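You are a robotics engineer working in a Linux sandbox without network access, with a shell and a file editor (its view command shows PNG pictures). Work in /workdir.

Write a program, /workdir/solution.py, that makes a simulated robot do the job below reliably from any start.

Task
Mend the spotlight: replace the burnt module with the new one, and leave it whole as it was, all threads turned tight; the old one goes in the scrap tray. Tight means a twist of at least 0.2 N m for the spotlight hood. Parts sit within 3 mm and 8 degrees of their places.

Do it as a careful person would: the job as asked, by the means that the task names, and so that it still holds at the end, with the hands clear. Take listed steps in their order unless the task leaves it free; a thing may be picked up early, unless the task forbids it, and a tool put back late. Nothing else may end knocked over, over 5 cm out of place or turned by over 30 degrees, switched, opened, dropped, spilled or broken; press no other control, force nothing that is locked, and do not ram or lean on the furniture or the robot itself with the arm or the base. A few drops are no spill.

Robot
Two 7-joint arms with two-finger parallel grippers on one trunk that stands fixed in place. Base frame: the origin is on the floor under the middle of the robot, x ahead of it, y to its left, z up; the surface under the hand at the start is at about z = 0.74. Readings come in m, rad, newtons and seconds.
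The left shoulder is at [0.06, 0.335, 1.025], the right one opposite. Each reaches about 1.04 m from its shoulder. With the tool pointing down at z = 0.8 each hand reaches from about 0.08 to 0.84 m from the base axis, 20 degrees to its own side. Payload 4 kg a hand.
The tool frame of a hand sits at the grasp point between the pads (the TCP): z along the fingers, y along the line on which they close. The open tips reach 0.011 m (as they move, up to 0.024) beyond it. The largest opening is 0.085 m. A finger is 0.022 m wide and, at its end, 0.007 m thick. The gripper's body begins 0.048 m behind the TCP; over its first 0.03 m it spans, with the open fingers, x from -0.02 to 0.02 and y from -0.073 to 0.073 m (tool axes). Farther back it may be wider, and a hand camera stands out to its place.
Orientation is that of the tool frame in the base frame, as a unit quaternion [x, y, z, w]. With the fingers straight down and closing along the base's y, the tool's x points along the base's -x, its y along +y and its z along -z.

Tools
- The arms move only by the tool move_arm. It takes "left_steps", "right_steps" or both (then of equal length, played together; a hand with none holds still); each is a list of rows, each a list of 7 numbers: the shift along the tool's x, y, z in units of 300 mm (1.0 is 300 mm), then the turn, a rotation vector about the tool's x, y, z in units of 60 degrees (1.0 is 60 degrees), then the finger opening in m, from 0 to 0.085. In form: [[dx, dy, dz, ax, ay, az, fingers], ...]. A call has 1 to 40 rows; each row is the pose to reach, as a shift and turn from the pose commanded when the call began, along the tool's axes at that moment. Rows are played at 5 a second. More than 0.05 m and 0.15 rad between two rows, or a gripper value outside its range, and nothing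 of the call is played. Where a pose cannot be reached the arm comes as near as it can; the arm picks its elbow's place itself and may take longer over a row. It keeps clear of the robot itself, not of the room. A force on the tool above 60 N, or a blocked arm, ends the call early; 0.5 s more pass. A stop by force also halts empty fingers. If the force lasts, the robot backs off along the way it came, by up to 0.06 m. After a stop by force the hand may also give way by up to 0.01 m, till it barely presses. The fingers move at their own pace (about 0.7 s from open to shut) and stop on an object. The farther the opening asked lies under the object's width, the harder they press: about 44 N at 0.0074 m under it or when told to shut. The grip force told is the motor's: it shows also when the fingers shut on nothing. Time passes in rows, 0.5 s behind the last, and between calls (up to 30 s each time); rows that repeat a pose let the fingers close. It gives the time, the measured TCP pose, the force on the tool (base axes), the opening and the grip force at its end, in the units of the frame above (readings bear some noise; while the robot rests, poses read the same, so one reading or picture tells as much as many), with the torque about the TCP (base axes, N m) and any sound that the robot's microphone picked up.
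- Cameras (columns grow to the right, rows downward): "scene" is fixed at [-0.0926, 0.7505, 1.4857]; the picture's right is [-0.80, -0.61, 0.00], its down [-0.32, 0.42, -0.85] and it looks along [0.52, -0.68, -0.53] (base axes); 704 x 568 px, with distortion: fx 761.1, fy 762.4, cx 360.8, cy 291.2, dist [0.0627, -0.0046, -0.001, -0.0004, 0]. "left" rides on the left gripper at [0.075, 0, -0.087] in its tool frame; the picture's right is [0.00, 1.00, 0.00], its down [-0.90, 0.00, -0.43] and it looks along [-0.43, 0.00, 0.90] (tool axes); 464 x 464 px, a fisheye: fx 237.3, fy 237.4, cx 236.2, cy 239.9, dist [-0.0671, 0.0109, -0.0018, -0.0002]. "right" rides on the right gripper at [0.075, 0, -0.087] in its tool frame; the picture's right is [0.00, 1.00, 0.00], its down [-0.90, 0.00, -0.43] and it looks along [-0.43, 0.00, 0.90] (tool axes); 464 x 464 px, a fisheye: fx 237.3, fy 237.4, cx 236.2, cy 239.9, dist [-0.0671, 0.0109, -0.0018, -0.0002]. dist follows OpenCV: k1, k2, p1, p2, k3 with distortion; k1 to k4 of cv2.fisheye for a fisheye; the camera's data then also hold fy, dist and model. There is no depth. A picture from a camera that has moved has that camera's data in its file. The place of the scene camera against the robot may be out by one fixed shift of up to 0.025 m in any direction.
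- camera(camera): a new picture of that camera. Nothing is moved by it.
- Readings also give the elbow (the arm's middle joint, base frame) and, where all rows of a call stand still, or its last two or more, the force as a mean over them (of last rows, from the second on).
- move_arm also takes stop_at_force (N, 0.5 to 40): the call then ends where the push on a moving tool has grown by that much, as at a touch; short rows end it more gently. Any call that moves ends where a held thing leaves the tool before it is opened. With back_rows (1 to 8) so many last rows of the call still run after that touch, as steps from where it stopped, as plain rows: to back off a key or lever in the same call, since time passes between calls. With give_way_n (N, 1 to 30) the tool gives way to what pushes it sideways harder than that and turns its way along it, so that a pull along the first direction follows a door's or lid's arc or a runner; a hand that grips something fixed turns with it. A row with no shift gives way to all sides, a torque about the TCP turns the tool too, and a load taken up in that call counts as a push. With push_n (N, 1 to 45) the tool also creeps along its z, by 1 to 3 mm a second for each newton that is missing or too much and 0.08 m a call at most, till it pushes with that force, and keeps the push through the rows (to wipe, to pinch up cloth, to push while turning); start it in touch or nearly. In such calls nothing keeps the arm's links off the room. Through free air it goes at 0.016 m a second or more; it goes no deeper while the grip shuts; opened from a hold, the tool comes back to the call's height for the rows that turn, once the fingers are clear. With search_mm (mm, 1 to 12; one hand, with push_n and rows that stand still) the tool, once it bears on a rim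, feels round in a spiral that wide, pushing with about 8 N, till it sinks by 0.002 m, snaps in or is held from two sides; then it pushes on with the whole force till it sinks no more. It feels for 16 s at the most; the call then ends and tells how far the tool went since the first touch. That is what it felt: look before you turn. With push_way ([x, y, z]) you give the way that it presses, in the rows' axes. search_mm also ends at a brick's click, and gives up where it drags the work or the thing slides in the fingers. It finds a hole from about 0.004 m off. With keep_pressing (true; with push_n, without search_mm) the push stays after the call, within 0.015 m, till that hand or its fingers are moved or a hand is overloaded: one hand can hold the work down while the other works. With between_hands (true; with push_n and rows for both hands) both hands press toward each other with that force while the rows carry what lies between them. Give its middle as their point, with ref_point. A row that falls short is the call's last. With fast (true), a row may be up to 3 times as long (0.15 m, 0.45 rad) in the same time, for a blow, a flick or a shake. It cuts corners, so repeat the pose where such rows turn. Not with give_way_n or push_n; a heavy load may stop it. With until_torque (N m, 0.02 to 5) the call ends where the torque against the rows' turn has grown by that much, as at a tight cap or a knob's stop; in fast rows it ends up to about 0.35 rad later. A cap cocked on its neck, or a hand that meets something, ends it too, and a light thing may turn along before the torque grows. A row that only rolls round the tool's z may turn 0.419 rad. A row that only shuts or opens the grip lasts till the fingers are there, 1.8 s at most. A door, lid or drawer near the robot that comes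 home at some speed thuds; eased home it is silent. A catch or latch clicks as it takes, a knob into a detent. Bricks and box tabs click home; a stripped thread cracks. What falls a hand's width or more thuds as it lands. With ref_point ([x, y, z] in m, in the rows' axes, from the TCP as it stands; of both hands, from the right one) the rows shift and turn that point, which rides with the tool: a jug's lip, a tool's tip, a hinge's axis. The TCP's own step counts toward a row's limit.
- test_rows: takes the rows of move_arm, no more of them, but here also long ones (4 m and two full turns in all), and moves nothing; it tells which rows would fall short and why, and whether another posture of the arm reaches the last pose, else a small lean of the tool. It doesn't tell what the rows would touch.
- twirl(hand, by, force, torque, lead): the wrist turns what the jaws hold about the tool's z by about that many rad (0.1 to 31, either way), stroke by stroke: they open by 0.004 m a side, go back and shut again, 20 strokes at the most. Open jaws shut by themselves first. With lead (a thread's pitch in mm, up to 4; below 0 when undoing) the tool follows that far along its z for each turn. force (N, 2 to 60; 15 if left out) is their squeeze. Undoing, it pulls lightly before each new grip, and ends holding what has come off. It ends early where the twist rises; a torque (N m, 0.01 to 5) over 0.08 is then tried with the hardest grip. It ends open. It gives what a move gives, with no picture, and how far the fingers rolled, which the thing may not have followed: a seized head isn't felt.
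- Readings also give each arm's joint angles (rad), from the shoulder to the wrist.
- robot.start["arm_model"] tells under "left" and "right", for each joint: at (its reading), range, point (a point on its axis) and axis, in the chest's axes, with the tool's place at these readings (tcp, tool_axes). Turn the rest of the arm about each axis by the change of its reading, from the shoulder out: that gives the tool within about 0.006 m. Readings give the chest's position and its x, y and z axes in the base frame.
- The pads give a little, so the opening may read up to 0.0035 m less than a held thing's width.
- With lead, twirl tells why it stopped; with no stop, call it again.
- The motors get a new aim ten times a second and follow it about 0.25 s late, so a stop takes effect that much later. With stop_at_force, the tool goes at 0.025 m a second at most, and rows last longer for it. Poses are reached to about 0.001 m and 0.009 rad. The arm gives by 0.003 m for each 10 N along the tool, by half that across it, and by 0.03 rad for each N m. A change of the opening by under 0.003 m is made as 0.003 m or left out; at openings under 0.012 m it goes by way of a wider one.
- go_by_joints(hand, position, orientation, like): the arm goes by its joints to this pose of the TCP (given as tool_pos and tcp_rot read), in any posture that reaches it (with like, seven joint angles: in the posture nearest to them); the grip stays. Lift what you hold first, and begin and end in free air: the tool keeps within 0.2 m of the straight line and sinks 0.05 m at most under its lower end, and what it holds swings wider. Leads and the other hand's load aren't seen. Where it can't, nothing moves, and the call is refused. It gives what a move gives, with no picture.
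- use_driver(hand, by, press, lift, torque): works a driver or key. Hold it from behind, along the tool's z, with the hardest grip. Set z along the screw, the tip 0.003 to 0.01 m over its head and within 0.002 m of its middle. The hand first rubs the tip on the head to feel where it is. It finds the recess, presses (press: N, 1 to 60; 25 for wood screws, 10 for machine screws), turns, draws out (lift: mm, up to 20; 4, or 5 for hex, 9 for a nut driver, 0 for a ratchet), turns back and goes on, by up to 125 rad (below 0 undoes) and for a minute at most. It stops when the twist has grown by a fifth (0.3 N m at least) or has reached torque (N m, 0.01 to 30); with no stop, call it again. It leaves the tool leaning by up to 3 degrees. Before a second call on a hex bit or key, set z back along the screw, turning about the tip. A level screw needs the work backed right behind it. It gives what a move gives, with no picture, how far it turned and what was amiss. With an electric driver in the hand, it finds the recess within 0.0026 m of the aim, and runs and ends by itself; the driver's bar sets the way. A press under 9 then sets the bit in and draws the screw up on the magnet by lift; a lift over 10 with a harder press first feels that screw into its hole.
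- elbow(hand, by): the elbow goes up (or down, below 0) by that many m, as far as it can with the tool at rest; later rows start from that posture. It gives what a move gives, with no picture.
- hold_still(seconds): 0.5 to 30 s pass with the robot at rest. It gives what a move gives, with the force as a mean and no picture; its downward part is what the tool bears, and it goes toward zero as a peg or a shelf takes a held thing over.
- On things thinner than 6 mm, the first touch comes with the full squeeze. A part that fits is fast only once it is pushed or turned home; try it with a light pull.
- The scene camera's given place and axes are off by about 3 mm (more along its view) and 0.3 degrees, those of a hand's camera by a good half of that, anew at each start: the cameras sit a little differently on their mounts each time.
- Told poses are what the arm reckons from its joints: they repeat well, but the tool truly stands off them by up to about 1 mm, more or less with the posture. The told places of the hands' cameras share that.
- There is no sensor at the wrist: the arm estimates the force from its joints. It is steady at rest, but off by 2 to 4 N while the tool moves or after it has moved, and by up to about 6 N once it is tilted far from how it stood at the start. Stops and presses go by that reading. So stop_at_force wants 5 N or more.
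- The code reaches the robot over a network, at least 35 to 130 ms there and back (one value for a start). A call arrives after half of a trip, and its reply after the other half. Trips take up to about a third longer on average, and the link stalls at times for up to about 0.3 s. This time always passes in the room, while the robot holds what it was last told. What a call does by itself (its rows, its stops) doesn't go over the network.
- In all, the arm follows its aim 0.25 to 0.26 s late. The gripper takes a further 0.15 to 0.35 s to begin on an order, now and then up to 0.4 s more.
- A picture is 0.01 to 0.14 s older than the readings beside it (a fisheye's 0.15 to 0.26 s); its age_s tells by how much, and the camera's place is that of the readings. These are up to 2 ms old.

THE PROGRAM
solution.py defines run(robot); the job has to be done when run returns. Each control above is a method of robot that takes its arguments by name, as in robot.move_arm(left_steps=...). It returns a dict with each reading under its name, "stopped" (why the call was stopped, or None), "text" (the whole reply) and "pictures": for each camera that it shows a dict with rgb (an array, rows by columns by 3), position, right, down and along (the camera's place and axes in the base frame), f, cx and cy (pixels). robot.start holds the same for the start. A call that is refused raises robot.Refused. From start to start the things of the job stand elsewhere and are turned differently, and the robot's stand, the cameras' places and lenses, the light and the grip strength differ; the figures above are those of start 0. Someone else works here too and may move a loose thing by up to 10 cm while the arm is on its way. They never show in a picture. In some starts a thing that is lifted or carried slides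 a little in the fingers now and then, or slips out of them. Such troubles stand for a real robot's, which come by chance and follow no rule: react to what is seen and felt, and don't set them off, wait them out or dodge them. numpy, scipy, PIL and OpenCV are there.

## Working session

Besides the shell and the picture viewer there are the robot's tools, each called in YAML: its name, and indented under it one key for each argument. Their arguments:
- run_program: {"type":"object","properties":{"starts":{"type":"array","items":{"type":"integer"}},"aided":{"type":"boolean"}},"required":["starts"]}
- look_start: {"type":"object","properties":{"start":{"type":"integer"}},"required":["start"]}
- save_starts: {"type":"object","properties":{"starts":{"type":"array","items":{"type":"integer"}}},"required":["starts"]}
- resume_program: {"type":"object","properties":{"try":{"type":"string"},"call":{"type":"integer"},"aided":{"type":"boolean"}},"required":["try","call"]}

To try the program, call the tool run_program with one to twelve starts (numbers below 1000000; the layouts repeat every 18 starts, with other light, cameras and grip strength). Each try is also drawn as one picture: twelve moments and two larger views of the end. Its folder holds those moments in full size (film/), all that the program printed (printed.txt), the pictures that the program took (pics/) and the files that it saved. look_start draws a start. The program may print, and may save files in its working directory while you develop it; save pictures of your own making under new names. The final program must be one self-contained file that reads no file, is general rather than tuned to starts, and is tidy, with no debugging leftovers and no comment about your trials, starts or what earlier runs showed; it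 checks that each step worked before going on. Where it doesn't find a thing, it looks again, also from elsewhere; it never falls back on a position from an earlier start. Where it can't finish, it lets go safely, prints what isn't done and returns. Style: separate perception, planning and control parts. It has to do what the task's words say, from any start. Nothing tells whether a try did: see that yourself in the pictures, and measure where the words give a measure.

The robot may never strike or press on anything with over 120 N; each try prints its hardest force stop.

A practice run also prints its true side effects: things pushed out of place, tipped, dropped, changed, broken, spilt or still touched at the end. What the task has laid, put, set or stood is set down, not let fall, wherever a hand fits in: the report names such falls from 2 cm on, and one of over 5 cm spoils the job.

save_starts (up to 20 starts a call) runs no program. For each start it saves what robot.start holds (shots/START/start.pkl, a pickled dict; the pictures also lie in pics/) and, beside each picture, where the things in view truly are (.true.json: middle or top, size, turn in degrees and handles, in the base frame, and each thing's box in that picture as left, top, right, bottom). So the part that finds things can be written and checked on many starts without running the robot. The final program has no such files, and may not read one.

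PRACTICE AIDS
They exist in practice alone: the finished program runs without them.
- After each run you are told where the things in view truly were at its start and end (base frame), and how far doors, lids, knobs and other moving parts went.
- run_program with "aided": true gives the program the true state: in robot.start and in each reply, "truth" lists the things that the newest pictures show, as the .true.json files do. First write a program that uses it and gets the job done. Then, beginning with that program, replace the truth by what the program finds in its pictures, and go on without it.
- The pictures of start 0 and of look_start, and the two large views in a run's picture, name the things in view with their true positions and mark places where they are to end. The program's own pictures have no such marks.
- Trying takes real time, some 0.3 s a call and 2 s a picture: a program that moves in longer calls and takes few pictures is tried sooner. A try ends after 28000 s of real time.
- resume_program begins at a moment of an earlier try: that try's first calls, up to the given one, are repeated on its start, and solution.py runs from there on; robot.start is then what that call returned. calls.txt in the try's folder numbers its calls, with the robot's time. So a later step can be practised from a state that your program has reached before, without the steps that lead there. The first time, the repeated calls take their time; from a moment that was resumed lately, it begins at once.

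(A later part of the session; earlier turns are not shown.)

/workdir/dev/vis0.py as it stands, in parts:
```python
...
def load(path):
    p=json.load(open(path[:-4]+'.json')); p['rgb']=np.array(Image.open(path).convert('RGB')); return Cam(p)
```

```bash
cd /workdir && ls -la . dev runs && cat dev/aided.py
```

```text
.:
total 44
drwxr-xr-x  7 agent agent  4096 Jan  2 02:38 .
drwxr-xr-x 22 root  root   4096 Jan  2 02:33 ..
drwxr-xr-x  3 agent agent  4096 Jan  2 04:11 dev
drwxr-xr-x  2 agent agent  4096 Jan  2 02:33 pics
drwxr-xr-x 13 agent agent  4096 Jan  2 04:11 runs
drwxr-xr-x 20 agent agent  4096 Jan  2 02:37 shots
-rw-r--r--  1 agent agent 12595 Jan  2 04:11 solution.py
drwxr-xr-x  3 agent agent  4096 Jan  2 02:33 start0

dev:
total 40
drwxr-xr-x 3 agent agent  4096 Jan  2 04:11 .
drwxr-xr-x 7 agent agent  4096 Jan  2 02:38 ..
drwxr-xr-x 2 agent agent  4096 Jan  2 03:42 __pycache__
-rw-r--r-- 1 agent agent 12595 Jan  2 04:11 aided.py
-rw-r--r-- 1 agent agent  2490 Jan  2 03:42 lib0.py
-rw-r--r-- 1 agent agent   571 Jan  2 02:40 mont.py
-rw-r--r-- 1 agent agent  1978 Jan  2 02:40 vis0.py

runs:
total 52
drwxr-xr-x 13 agent agent 4096 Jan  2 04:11 .
drwxr-xr-x  7 agent agent 4096 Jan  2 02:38 ..
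drwxr-xr-x  4 agent agent 4096 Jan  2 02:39 002_start1
drwxr-xr-x  4 agent agent 4096 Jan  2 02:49 003_start1
drwxr-xr-x  4 agent agent 4096 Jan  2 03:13 004_start1
drwxr-xr-x  4 agent agent 4096 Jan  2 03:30 005_start1
drwxr-xr-x  4 agent agent 4096 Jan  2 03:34 006_start1
drwxr-xr-x  4 agent agent 4096 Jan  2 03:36 007_start1
drwxr-xr-x  3 agent agent 4096 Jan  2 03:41 008_start1
drwxr-xr-x  4 agent agent 4096 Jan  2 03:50 009_start1
drwxr-xr-x  4 agent agent 4096 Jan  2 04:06 010_start1
drwxr-xr-x  4 agent agent 4096 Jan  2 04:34 011_start1
drwxr-xr-x  4 agent agent 4096 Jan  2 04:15 011_start11
import numpy as np, pickle
from scipy.spatial.transform import Rotation as Rot
np.set_printoptions(suppress=True, precision=4)
D=np.radians; UP=np.array([0,0,1.0]); TABLE=0.74
def unit(a): return np.array([np.cos(a),np.sin(a),0.0])
def axes(yaw,lean=0.0):
    c,s=np.cos(yaw),np.sin(yaw)
    return np.array([[-c,-s,0],[-s,c,0],[0,0,-1.0]]).T@Rot.from_rotvec([0,-lean,0]).as_matrix()
def wrap(a): return (a+np.pi)%(2*np.pi)-np.pi
def at(p,z): return np.array([p[0],p[1],z])
class Link:
    def __init__(s,robot):
        s.r=robot; s.last=robot.start; s.truth={}; s.note(robot.start); s.n=0; s.log=[]
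    def note(s,rep):
        if 'left_tool_pos' in rep: s.last=rep
        s.seen={t['name']:t for t in rep.get('truth',[]) if 'centre' in t}
        s.truth.update(s.seen)
        ex=[l for l in rep['text'].split('\n') if not l.startswith(('left','right','chest','time','taken','stopped: stopped in row','stopped in row'))]
        if ex: print('  !!',s.last['time'],ex)
        return rep
    def pic(s,cam,tag):
        p=s.note(s.r.camera(camera=cam))['pictures'][cam]
        s.log.append(dict(tag=tag,cam=cam,pic=p,read={k:v for k,v in s.last.items() if k not in('pictures','truth','text')},truth=s.seen))
        return p
    def pos(s,n): return np.array(s.truth[n]['centre'])
class Arm:
    def __init__(s,L,name):
        s.L=L; s.name=name; s.sign=1 if name=='left' else -1
        s.shoulder=np.array([0.06,0.335*s.sign,1.025])
        s.p=s.pos; R=s.R; s.yaw=np.arctan2(-R[0,1],R[1,1]); s.lean=0.0; s.open=0.085
    pos=property(lambda s:np.array(s.L.last[s.name+'_tool_pos']))
    R=property(lambda s:Rot.from_quat(s.L.last[s.name+'_tcp_rot']).as_matrix())
    width=property(lambda s:s.L.last[s.name+'_gripper_width'])
    force=property(lambda s:np.array(s.L.last[s.name+'_wrist_force']))
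    twist=property(lambda s:s.L.last[s.name+'_wrist_torque'][2])
    q=property(lambda s:s.L.last[s.name+'_joint angles'])
    def az(s,p): return np.arctan2(p[1]-s.shoulder[1],p[0]-s.shoulder[0])
    def easy(s,p,rho=20): return s.az(p)+s.sign*D(rho)
    def stretch(s,p,yaw=0,lean=0): return np.linalg.norm(p-0.3095*axes(yaw,lean)[:,2]-s.shoulder)
    def move(s,p=None,yaw=None,lean=None,open=None,step=0.04,turn=0.14,hold=0,**kw):
        a=np.array([*s.p,s.yaw,s.lean]); b=np.array([*(s.p if p is None else p),s.yaw if yaw is None else yaw,s.lean if lean is None else lean])
        if open is not None: s.open=open
        n=max(1,int(np.ceil(max(np.linalg.norm((b-a)[:3])/step,np.linalg.norm((b-a)[3:])/turn))))
        way=[a+(b-a)*k/n for k in range(1,n+1)]+[b]*hold
        size=20 if abs(b[3]-a[3])>2.8 else 40
        for i in range(0,len(way),size):
            R0=axes(s.yaw,s.lean); part=way[i:i+size]
            rows=[[float(x) for x in (*(R0.T@(w[:3]-s.p)/0.3),*(Rot.from_matrix(R0.T@axes(w[3],w[4])).as_rotvec()/(np.pi/3)),s.open)] for w in part]
            rep=s.L.note(s.L.r.move_arm(**{s.name+'_steps':rows},**kw))
            s.p,s.yaw,s.lean=part[-1][:3],part[-1][3],part[-1][4]
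            if rep['stopped']:
                if not kw: print('STOP',rep['stopped'])
                if 'until_torque' in kw:
                    R=s.R; s.yaw+=wrap(np.arctan2(-R[0,1],R[1,1])-s.yaw); s.p=s.pos; return True
                t=np.clip((s.pos-a[:3])@(b-a)[:3]/max(1e-9,np.sum((b-a)[:3]**2)),0,1); w=a+(b-a)*t
                s.p,s.yaw,s.lean=w[:3],w[3],w[4]
                return True
        e=s.pos-s.p; r=Rot.from_matrix(s.R@axes(s.yaw,s.lean).T).as_rotvec()
        if np.linalg.norm(e)>0.0025 or np.linalg.norm(r)>0.02: print('  OFF',s.name,s.L.last['time'],s.p,e*1000,r,s.q)
        return False
    def fingers(s,w): s.move(open=w,hold=2)
    def travel(s,p,yaw,lean=0.0,z=0.9,open=None):
        if s.p[2]<z-0.002: s.move(at(s.p,z))
        s.move(at(p,max(z,p[2])),yaw,lean,open=open)
        if p[2]<z: s.move(p,hold=1)
    def home(s):
        p=np.array([0.36,0.33*s.sign,0.98]); s.travel(p,s.easy(p),z=0.92)
def run(robot):
    L=Link(robot)
    try: job(L)
    finally: pickle.dump(L.log,open('log.pkl','wb'))
def job(L):
    A={n:Arm(L,n) for n in('left','right')}
    for a in A.values():
        p=np.array([0.52,0.17*a.sign,1.02]); a.move(p,0.0,D(15),hold=1); 
    for a in A.values(): L.pic(a.name,'survey')
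    c=L.pos('spotlight hood'); d0=D(L.truth['spotlight body']['yaw']+90)
    best=None
    for w,h in((A['right'],A['left']),(A['left'],A['right'])):
        st=w.stretch(at(c,0.905))
        if st>0.724: continue
        for d in [d0]+[h.sign*D(k) for k in range(40,90,5)]:
            yaw=d-h.sign*np.pi/2; p=at(c+0.078*unit(d)-0.045*unit(yaw),0.77)
            if not -D(15)<h.sign*(yaw-h.az(p))<D(60): continue
            tr=np.linalg.norm((L.pos('scrap tray')-c-0.078*unit(d))[:2])
            cost=abs(d-d0)+(0.3 if d!=d0 else 0)+20*max(0,st-0.69)+30*max(0,0.15-tr)
            if best is None or cost<best[0]: best=(cost,w,h,d)
    _,w,h,d=best; print('worker',w.name,'d',np.degrees([d0,d]))
    h.home()
    def look(a,name,top,yaw,tag,z=0.92,lean=0.0,open=0.085):
        p=L.pos(name)
        for k in range(3):
            a.travel(at(p,top+0.045),yaw,lean,z=z if k==0 else top+0.045,open=open); L.pic(a.name,tag)
            q=L.pos(name)
            if np.linalg.norm((q-p)[:2])<0.008: return q
            print('MOVED',name,p,q); p=q
    for rho in (20,110,200): c=look(w,'spotlight hood',0.855,w.easy(c,rho),'calib',z=0.9)
    def turn_lamp(by):
        c=L.pos('spotlight hood'); y=w.easy(c,150)-by/2
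        w.travel(at(c,0.9),y,z=0.9,open=0.085); w.move(at(c,0.847),step=0.02,hold=1); w.fingers(0.0); t=w.twist
        w.move(yaw=y+by,turn=0.1,hold=1); print('turn twist',t,w.twist); w.fingers(0.08); w.move(at(c,0.9)); L.pic(w.name,'turned')
    if d!=d0: turn_lamp(d-d0)
    def hold():
        c=L.pos('spotlight body'); d=D(L.truth['spotlight body']['yaw']+90); c=c-0.0335*unit(d)
        yaw=d-h.sign*np.pi/2; p=at(c+0.078*unit(d)-0.045*unit(yaw),0.77); back=axes(yaw,D(35))[:,2]
        h.travel(p-0.07*back,yaw,D(35),z=0.92,open=0.056); L.pic(h.name,'prehold')
        h.move(p,step=0.015,hold=1); L.pic(h.name,'athold'); h.fingers(0.0); print('hold',h.width,h.force,h.q)
    def unhold():
        h.fingers(0.056); h.move(h.p-0.07*axes(h.yaw,h.lean)[:,2],step=0.02); h.home()
    w.move(at(c-0.05*unit(w.az(c)),0.93)); hold()
    lo,hi=sorted([w.easy(c,160),w.easy(c,280)])
    c=look(w,'spotlight hood',0.855,lo,'held',z=0.9)
    w.move(at(c,0.847),step=0.02,hold=1); L.pic(w.name,'athood')
    w.fingers(0.0); t0=w.twist
    for k in range(6):
        w.move(yaw=w.yaw+0.015,hold=1); print('break',round(w.twist-t0,2),end='; ')
    for k in range(10):
        w.fingers(0.0); t0=w.twist
        w.move(w.p+UP*0.002/3,yaw=hi if k<9 else lo+0.5,hold=1); print('undo',t0,w.twist,w.force,h.force,L.pos('spotlight hood'),L.truth['spotlight hood']['yaw'])
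        if k<9: w.fingers(0.068); w.move(yaw=lo,turn=0.4)
    L.pic(w.name,'hood0')
    w.move(w.p+0.005*UP,step=0.002,hold=1); print('pull',w.force,h.force); L.pic(w.name,'hood5')
    w.move(at(w.p,0.905),step=0.012); L.pic(w.name,'hoodup')
    def spot(arms,near,taken):
        best=None
        for x in np.arange(0.36,0.64,0.02):
            for y in np.arange(-0.4,0.4,0.02):
                p=np.array([x,y,0.76])
                if any(a.stretch(at(p,0.9))>0.69 for a in arms): continue
                if any(np.linalg.norm((p-q)[:2])<r for q,r in taken): continue
                cost=np.linalg.norm((p-near)[:2])+0.5*(x-0.36)
                if best is None or cost<best[0]: best=(cost,p)
        return best[1]
    def taken():
        out=[(c,0.14),(c+0.078*unit(d),0.14),(L.pos('scrap tray'),0.17),(L.pos('module'),0.11)]
        out+=[(L.pos(n),0.11) for n in('spotlight hood','reflector','burnt module') if n in L.truth]
        if h.p[2]<0.8: out+=[(h.p-k*unit(h.yaw),0.17) for k in(0.05,0.12,0.2)]
        return out
    def put(a,p,drop,yaw,opening,tag,z=0.905,lean=0.0):
        a.travel(at(p,p[2]+drop+0.015),yaw,lean,z=z); L.pic(a.name,tag+'_low')
        hit=a.move(at(p,p[2]+drop-0.006),step=0.003,stop_at_force=6); print('put',tag,hit,round(a.pos[2]-p[2]-drop,4),a.width)
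        a.fingers(opening); a.move(a.p+0.045*UP); L.pic(a.name,tag+'_put')
    def pick(a,name,base,top,drop,yaw,opening,squeeze,tag,lean=0.0):
        p=look(a,name,top,yaw,tag+'_look',lean=lean,open=opening,z=0.9)
        a.move(at(p-drop*np.tan(lean)*0.8*unit(yaw),base+drop),step=0.015,hold=1); L.pic(a.name,tag+'_at')
        a.fingers(squeeze); L.pic(a.name,tag+'_shut'); a.move(a.p+0.015*UP,step=0.005); a.move(a.p+0.02*UP); L.pic(a.name,tag+'_up'); print('pick',tag,a.width,L.pos(name)-a.pos)
    sp=spot([w],c,taken()); put(w,at(sp,TABLE),0.047,w.easy(sp),0.085,'hood')
    pick(w,'reflector',0.819,0.85,0.0235,w.easy(c),0.068,0.038,'stack')
    sp=spot([w],c,taken()); put(w,at(sp,TABLE),0.0235,w.easy(sp),0.07,'stack',z=0.88)
    pick(w,'burnt module',0.808,0.82,0.0245,w.easy(c),0.062,0.033,'burnt')
    unhold()
    tray=L.pos('scrap tray'); le=A['left']
    if w is not le:
        sp=spot([w,le],tray,taken()); put(w,at(sp,TABLE),0.0245,w.easy(sp),0.062,'relay',z=0.88); w.home()
        pick(le,'burnt module',TABLE,0.752,0.0245,le.easy(sp),0.062,0.033,'burnt2')
    le.travel(at(tray-0.03*unit(le.az(tray)),0.88),le.easy(tray),z=0.88); L.pic('left','tray'); tray=L.pos('scrap tray')
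    put(le,at(tray,0.744),0.0245,le.easy(tray),0.054,'tray',z=0.85)
    if w is not le: le.home()
    m=L.pos('module')
    if w.stretch(at(m,0.8))>0.715:
        f=min(A.values(),key=lambda a:a.stretch(at(m,0.8)))
        lean=next(l for l in D([0,5,10,15,20,25]) if f.stretch(at(m,0.8),f.az(m),l)<0.715)
        if f is not w: w.home()
        pick(f,'module',TABLE,0.752,0.0245,f.az(m),0.062,0.033,'fetch',lean=lean)
        sp=spot([w,f],c,taken()); put(f,at(sp,TABLE),0.0245,f.az(sp),0.062,'fetch',z=0.88,lean=lean)
        if f is not w: f.home()
        m=L.pos('module')
    look(w,'module',0.752,w.easy(m),'module_first',open=0.062,z=0.9); m=L.pos('module')
    delta=wrap(2*D(L.truth['spotlight body']['yaw']-L.truth['module']['yaw']))/2
    y1=w.easy(m); y2=y1+delta
    extra=max(0,D(10)-w.sign*(y2-w.az(c))); y1+=w.sign*extra; y2+=w.sign*extra
    pick(w,'module',TABLE,0.752,0.0245,y1,0.062,0.033,'module')
    def seat(name,base,drop,yaw,rise,tag):
        w.travel(at(c,base+drop+0.06),yaw,z=0.89); L.pic(w.name,tag+'_over')
        w.move(at(c,base+drop+rise+0.006),hold=1); L.pic(w.name,tag+'_near')
        for k in range(4):
            b=L.pos('spotlight body')-0.0335*unit(D(L.truth['spotlight body']['yaw']+90))
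            t=b-(L.pos(name)-w.pos)
            w.move(at(t,base+drop+rise+0.005),hold=1)
            w.move(at(t,base+drop-0.006),step=0.002,stop_at_force=6); print('seat',tag,round(w.pos[2]-base-drop,4),L.pos(name),w.width); L.pic(w.name,tag+'_down')
            if w.pos[2]<base+drop+0.0015: return
            w.move(at(w.p,base+drop+rise+0.005))
    c=L.pos('spotlight body')-0.0335*unit(D(L.truth['spotlight body']['yaw']+90))
    seat('module',0.808,0.0245,y2,0.007,'module'); w.fingers(0.062); w.move(w.p+0.04*UP); L.pic(w.name,'module_done')
    pick(w,'reflector',TABLE,0.771,0.0235,w.easy(L.pos('reflector')),0.068,0.038,'stack2')
    seat('reflector',0.819,0.0235,w.easy(c),0.003,'stack2'); w.fingers(0.068); w.move(w.p+0.05*UP); L.pic(w.name,'stack_done')
    w.travel(at(L.pos('spotlight hood'),0.9),w.easy(L.pos('spotlight hood')),z=0.9); hold()
    pick(w,'spotlight hood',TABLE,0.795,0.047,w.easy(L.pos('spotlight hood'),160),0.085,0.0,'hood2')
    w.travel(at(c,0.906),hi,z=0.906); L.pic(w.name,'hood2_over')
    b=L.pos('spotlight body')-0.0335*unit(D(L.truth['spotlight body']['yaw']+90)); t=b-(L.pos('spotlight hood')-w.pos)
    w.move(at(t,0.903),hold=1); w.move(at(t,0.845),step=0.003,stop_at_force=6); print('hood on',w.pos,L.pos('spotlight hood'),L.truth['spotlight hood']['yaw']); L.pic(w.name,'hood2_down')
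    for k in range(13):
        w.fingers(0.0); t0=w.twist; y0=w.yaw
        st=w.move(w.p-UP*0.002/3,yaw=lo,turn=0.1,until_torque=0.25); print('do',st,round(np.degrees(w.yaw-y0)),t0,w.twist,w.force,h.force,L.pos('spotlight hood'),L.truth['spotlight hood']['yaw'])
        if st: break
        w.fingers(0.068); w.move(yaw=hi,turn=0.4)
    for k in range(4):
        w.move(yaw=w.yaw-0.015,hold=1); print('tight',w.twist,L.truth['spotlight hood']['yaw'],L.truth['spotlight body']['yaw'],end='; ')
    w.fingers(0.08); w.move(at(w.p,0.9)); L.pic(w.name,'hood_done'); unhold()
    if d!=d0: turn_lamp(d0-d)
    w.home(); print('end',[(n,t['centre'],t['yaw'],t['tilt']) for n,t in L.truth.items()])
```

```bash
cd /workdir && cat dev/vis0.py && cat dev/mont.py && python3 -c "
import pickle
s=pickle.load(open('shots/0/start.pkl','rb'))
for k,v in s.items():
    if k!='pictures': print(k, v)
"
```

```text
import numpy as np, cv2, json
from PIL import Image
class Cam:
    def __init__(s,p):
        s.rgb=p['rgb']; s.pos=np.array(p['position'],float)
        A=np.array([p['right'],p['down'],p['along']],float)
        u,_,vt=np.linalg.svd(A); s.A=u@vt
        s.f=np.array([p['f'],p.get('fy',p['f'])]); s.c=np.array([p['cx'],p['cy']]); s.k=np.array(p['dist'],float); s.fish=p['model']=='fisheye'
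    def proj(s,P):
        q=(np.asarray(P,float)-s.pos)@s.A.T
        if s.fish:
            r=np.hypot(q[...,0],q[...,1])+1e-12; t=np.arctan2(r,q[...,2]); t2=t*t
            d=t*(1+t2*(s.k[0]+t2*(s.k[1]+t2*(s.k[2]+t2*s.k[3]))))
            return q[...,:2]*(d/r)[...,None]*s.f+s.c
        x,y=q[...,0]/q[...,2],q[...,1]/q[...,2]; r2=x*x+y*y; k1,k2,p1,p2,k3=s.k
        g=1+r2*(k1+r2*(k2+r2*k3))
        return np.stack([x*g+2*p1*x*y+p2*(r2+2*x*x),y*g+p1*(r2+2*y*y)+2*p2*x*y],-1)*s.f+s.c
    def ray(s,uv):
        m=(np.asarray(uv,float)-s.c)/s.f
        if s.fish:
            d=np.linalg.norm(m,axis=-1)+1e-12; t=d.copy()
            for _ in range(15):
                t2=t*t; t=d/(1+t2*(s.k[0]+t2*(s.k[1]+t2*(s.k[2]+t2*s.k[3]))))
            q=np.concatenate([m*(np.sin(t)/d)[...,None],np.cos(t)[...,None]],-1)
        else:
            K=np.array([[s.f[0],0,s.c[0]],[0,s.f[1],s.c[1]],[0,0,1]])
            n=cv2.undistortPoints(np.asarray(uv,float).reshape(-1,1,2),K,s.k).reshape(m.shape)
            q=np.concatenate([n,np.ones(n.shape[:-1]+(1,))],-1)
        return q@s.A
    def hit(s,uv,z):
        r=s.ray(uv); return s.pos+r*((z-s.pos[2])/r[...,2])[...,None]
    def ortho(s,c,z,half,res):
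        n=int(round(2*half/res)); g=(np.arange(n)-(n-1)/2)*res
        X,Y=np.meshgrid(c[0]-g,c[1]-g,indexing='ij')
        uv=s.proj(np.stack([X,Y,np.full_like(X,z)],-1)).astype(np.float32)
        return cv2.remap(s.rgb,uv[...,0],uv[...,1],cv2.INTER_CUBIC)
def load(path):
    p=json.load(open(path[:-4]+'.json')); p['rgb']=np.array(Image.open(path).convert('RGB')); return Cam(p)
import sys
from PIL import Image
# mont.py out scale cols files...
out,sc,cols=sys.argv[1],float(sys.argv[2]),int(sys.argv[3])
ims=[Image.open(f).convert('RGB') for f in sys.argv[4:]]
from PIL import ImageDraw
ims=[i.resize((int(i.width*sc),int(i.height*sc)),Image.BICUBIC) for i in ims]
w=max(i.width for i in ims);h=max(i.height for i in ims)
M=Image.new('RGB',(w*cols,h*((len(ims)+cols-1)//cols)))
for k,i in enumerate(ims):
    ImageDraw.Draw(i).text((2,2),'/'.join(sys.argv[4+k].split('/')[-3:]),fill=(255,255,0))
    M.paste(i,((k%cols)*w,(k//cols)*h))
M.save(out)
stopped None
text time: 0.0
left_tool_pos: [0.4378, 0.1402, 1.0609]
left_tcp_rot: [0.0, 1.0, 0.0, 0.0]
left_wrist_force: [0.0, 0.0, 0.0]
left_wrist_torque: [0.0, 0.0, 0.0]
left_gripper_width: 0.0852
left_finger_force: 0.1
left_joint angles: [-0.01, 0.347, -0.675, 1.47, 0.218, 1.401, 2.47]
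left_elbow: [0.1988, 0.3381, 1.4219]
right_tool_pos: [0.4765, -0.2611, 1.0914]
right_tcp_rot: [0.0, 1.0, 0.0, 0.001]
right_wrist_force: [-0.6, -0.2, 0.1]
right_wrist_torque: [0.04, -0.06, 0.0]
right_gripper_width: 0.0852
right_finger_force: 0.0
right_joint angles: [-0.593, 0.539, -1.3, 1.381, 0.518, 1.597, 2.492]
right_elbow: [0.2291, -0.4559, 1.389]
chest position: [0.0, -0.0, 1.0249]
chest axes: [[1.0, 0.0004, 0.0], [-0.0004, 1.0, 0.0], [0.0, 0.0, 1.0]]
time 0.0
left_tool_pos [0.4378, 0.1402, 1.0609]
left_tcp_rot [0.0, 1.0, 0.0, 0.0]
left_wrist_force [0.0, 0.0, 0.0]
left_wrist_torque [0.0, 0.0, 0.0]
left_gripper_width 0.0852
left_finger_force 0.1
left_joint angles [-0.01, 0.347, -0.675, 1.47, 0.218, 1.401, 2.47]
left_elbow [0.1988, 0.3381, 1.4219]
right_tool_pos [0.4765, -0.2611, 1.0914]
right_tcp_rot [0.0, 1.0, 0.0, 0.001]
right_wrist_force [-0.6, -0.2, 0.1]
right_wrist_torque [0.04, -0.06, 0.0]
right_gripper_width 0.0852
right_finger_force 0.0
right_joint angles [-0.593, 0.539, -1.3, 1.381, 0.518, 1.597, 2.492]
right_elbow [0.2291, -0.4559, 1.389]
chest position [0.0, -0.0, 1.0249]
chest axes [[1.0, 0.0004, 0.0], [-0.0004, 1.0, 0.0], [0.0, 0.0, 1.0]]
arm_model {'left': {'at': [-0.01065, 0.3468, -0.67562, 1.46887, 0.21764, 1.40185, 2.46982], 'range': [[-3.05433, 3.05433], [-2.19911, 2.19911], [-3.05433, 3.05433], [0.03491, 2.53073], [-3.05433, 3.05433], [-2.04204, 2.04204], [-3.05433, 3.05433]], 'point': [[0.06, 0.33, -0.1284], [0.0599, 0.3354, 0.0], [0.1314, 0.3425, 0.1979], [0.1992, 0.3383, 0.3971], [0.3562, 0.2053, 0.3634], [0.4378, 0.1401, 0.3456], [0.4378, 0.14, 0.1781]], 'axis': [[0.0, 0.0, -1.0], [-0.0107, 0.9999, 0.0], [0.3399, 0.0036, 0.9405], [0.5798, 0.7866, -0.2126], [0.7713, -0.6139, -0.1681], [0.6228, 0.7823, 0.0004], [0.0003, 0.0002, -1.0]], 'slides': [False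, False, False, False, False, False, False], 'tcp': [0.4378, 0.1401, 0.0361], 'tool_axes': [[-1.0, 0.0007, -0.0003], [0.0007, 1.0, 0.0002], [0.0003, 0.0002, -1.0]]}, 'right': {'at': [-0.59341, 0.53948, -1.30062, 1.37968, 0.51871, 1.5975, 2.49303], 'range': [[-3.05433, 3.05433], [-2.19911, 2.19911], [-3.05433, 3.05433], [0.03491, 2.53073], [-3.05433, 3.05433], [-2.04204, 2.04204], [-3.05433, 3.05433]], 'point': [[0.06, -0.33, -0.1284], [0.057, -0.3345, 0.0], [0.143, -0.4002, 0.1805], [0.2292, -0.4563, 0.3642], [0.3918, -0.326, 0.3732], [0.476, -0.2619, 0.3762], [0.4762, -0.2616, 0.2087]], 'axis': [[0.0, 0.0, 1.0], [0.5592, 0.829, 0.0], [-0.4259, 0.2873, -0.858], [-0.5362, 0.6837, 0.4951], [-0.7964, -0.6041, -0.0283], [-0.6043, 0.7967, -0.0006], [-0.0017, -0.0005, 1.0]], 'slides': [False, False, False, False, False, False, False], 'tcp': [0.4764, -0.2616, 0.0667], 'tool_axes': [[-1.0, -0.0003, -0.0017], [-0.0003, 1.0, 0.0005], [0.0017, 0.0005, -1.0]]}}
```

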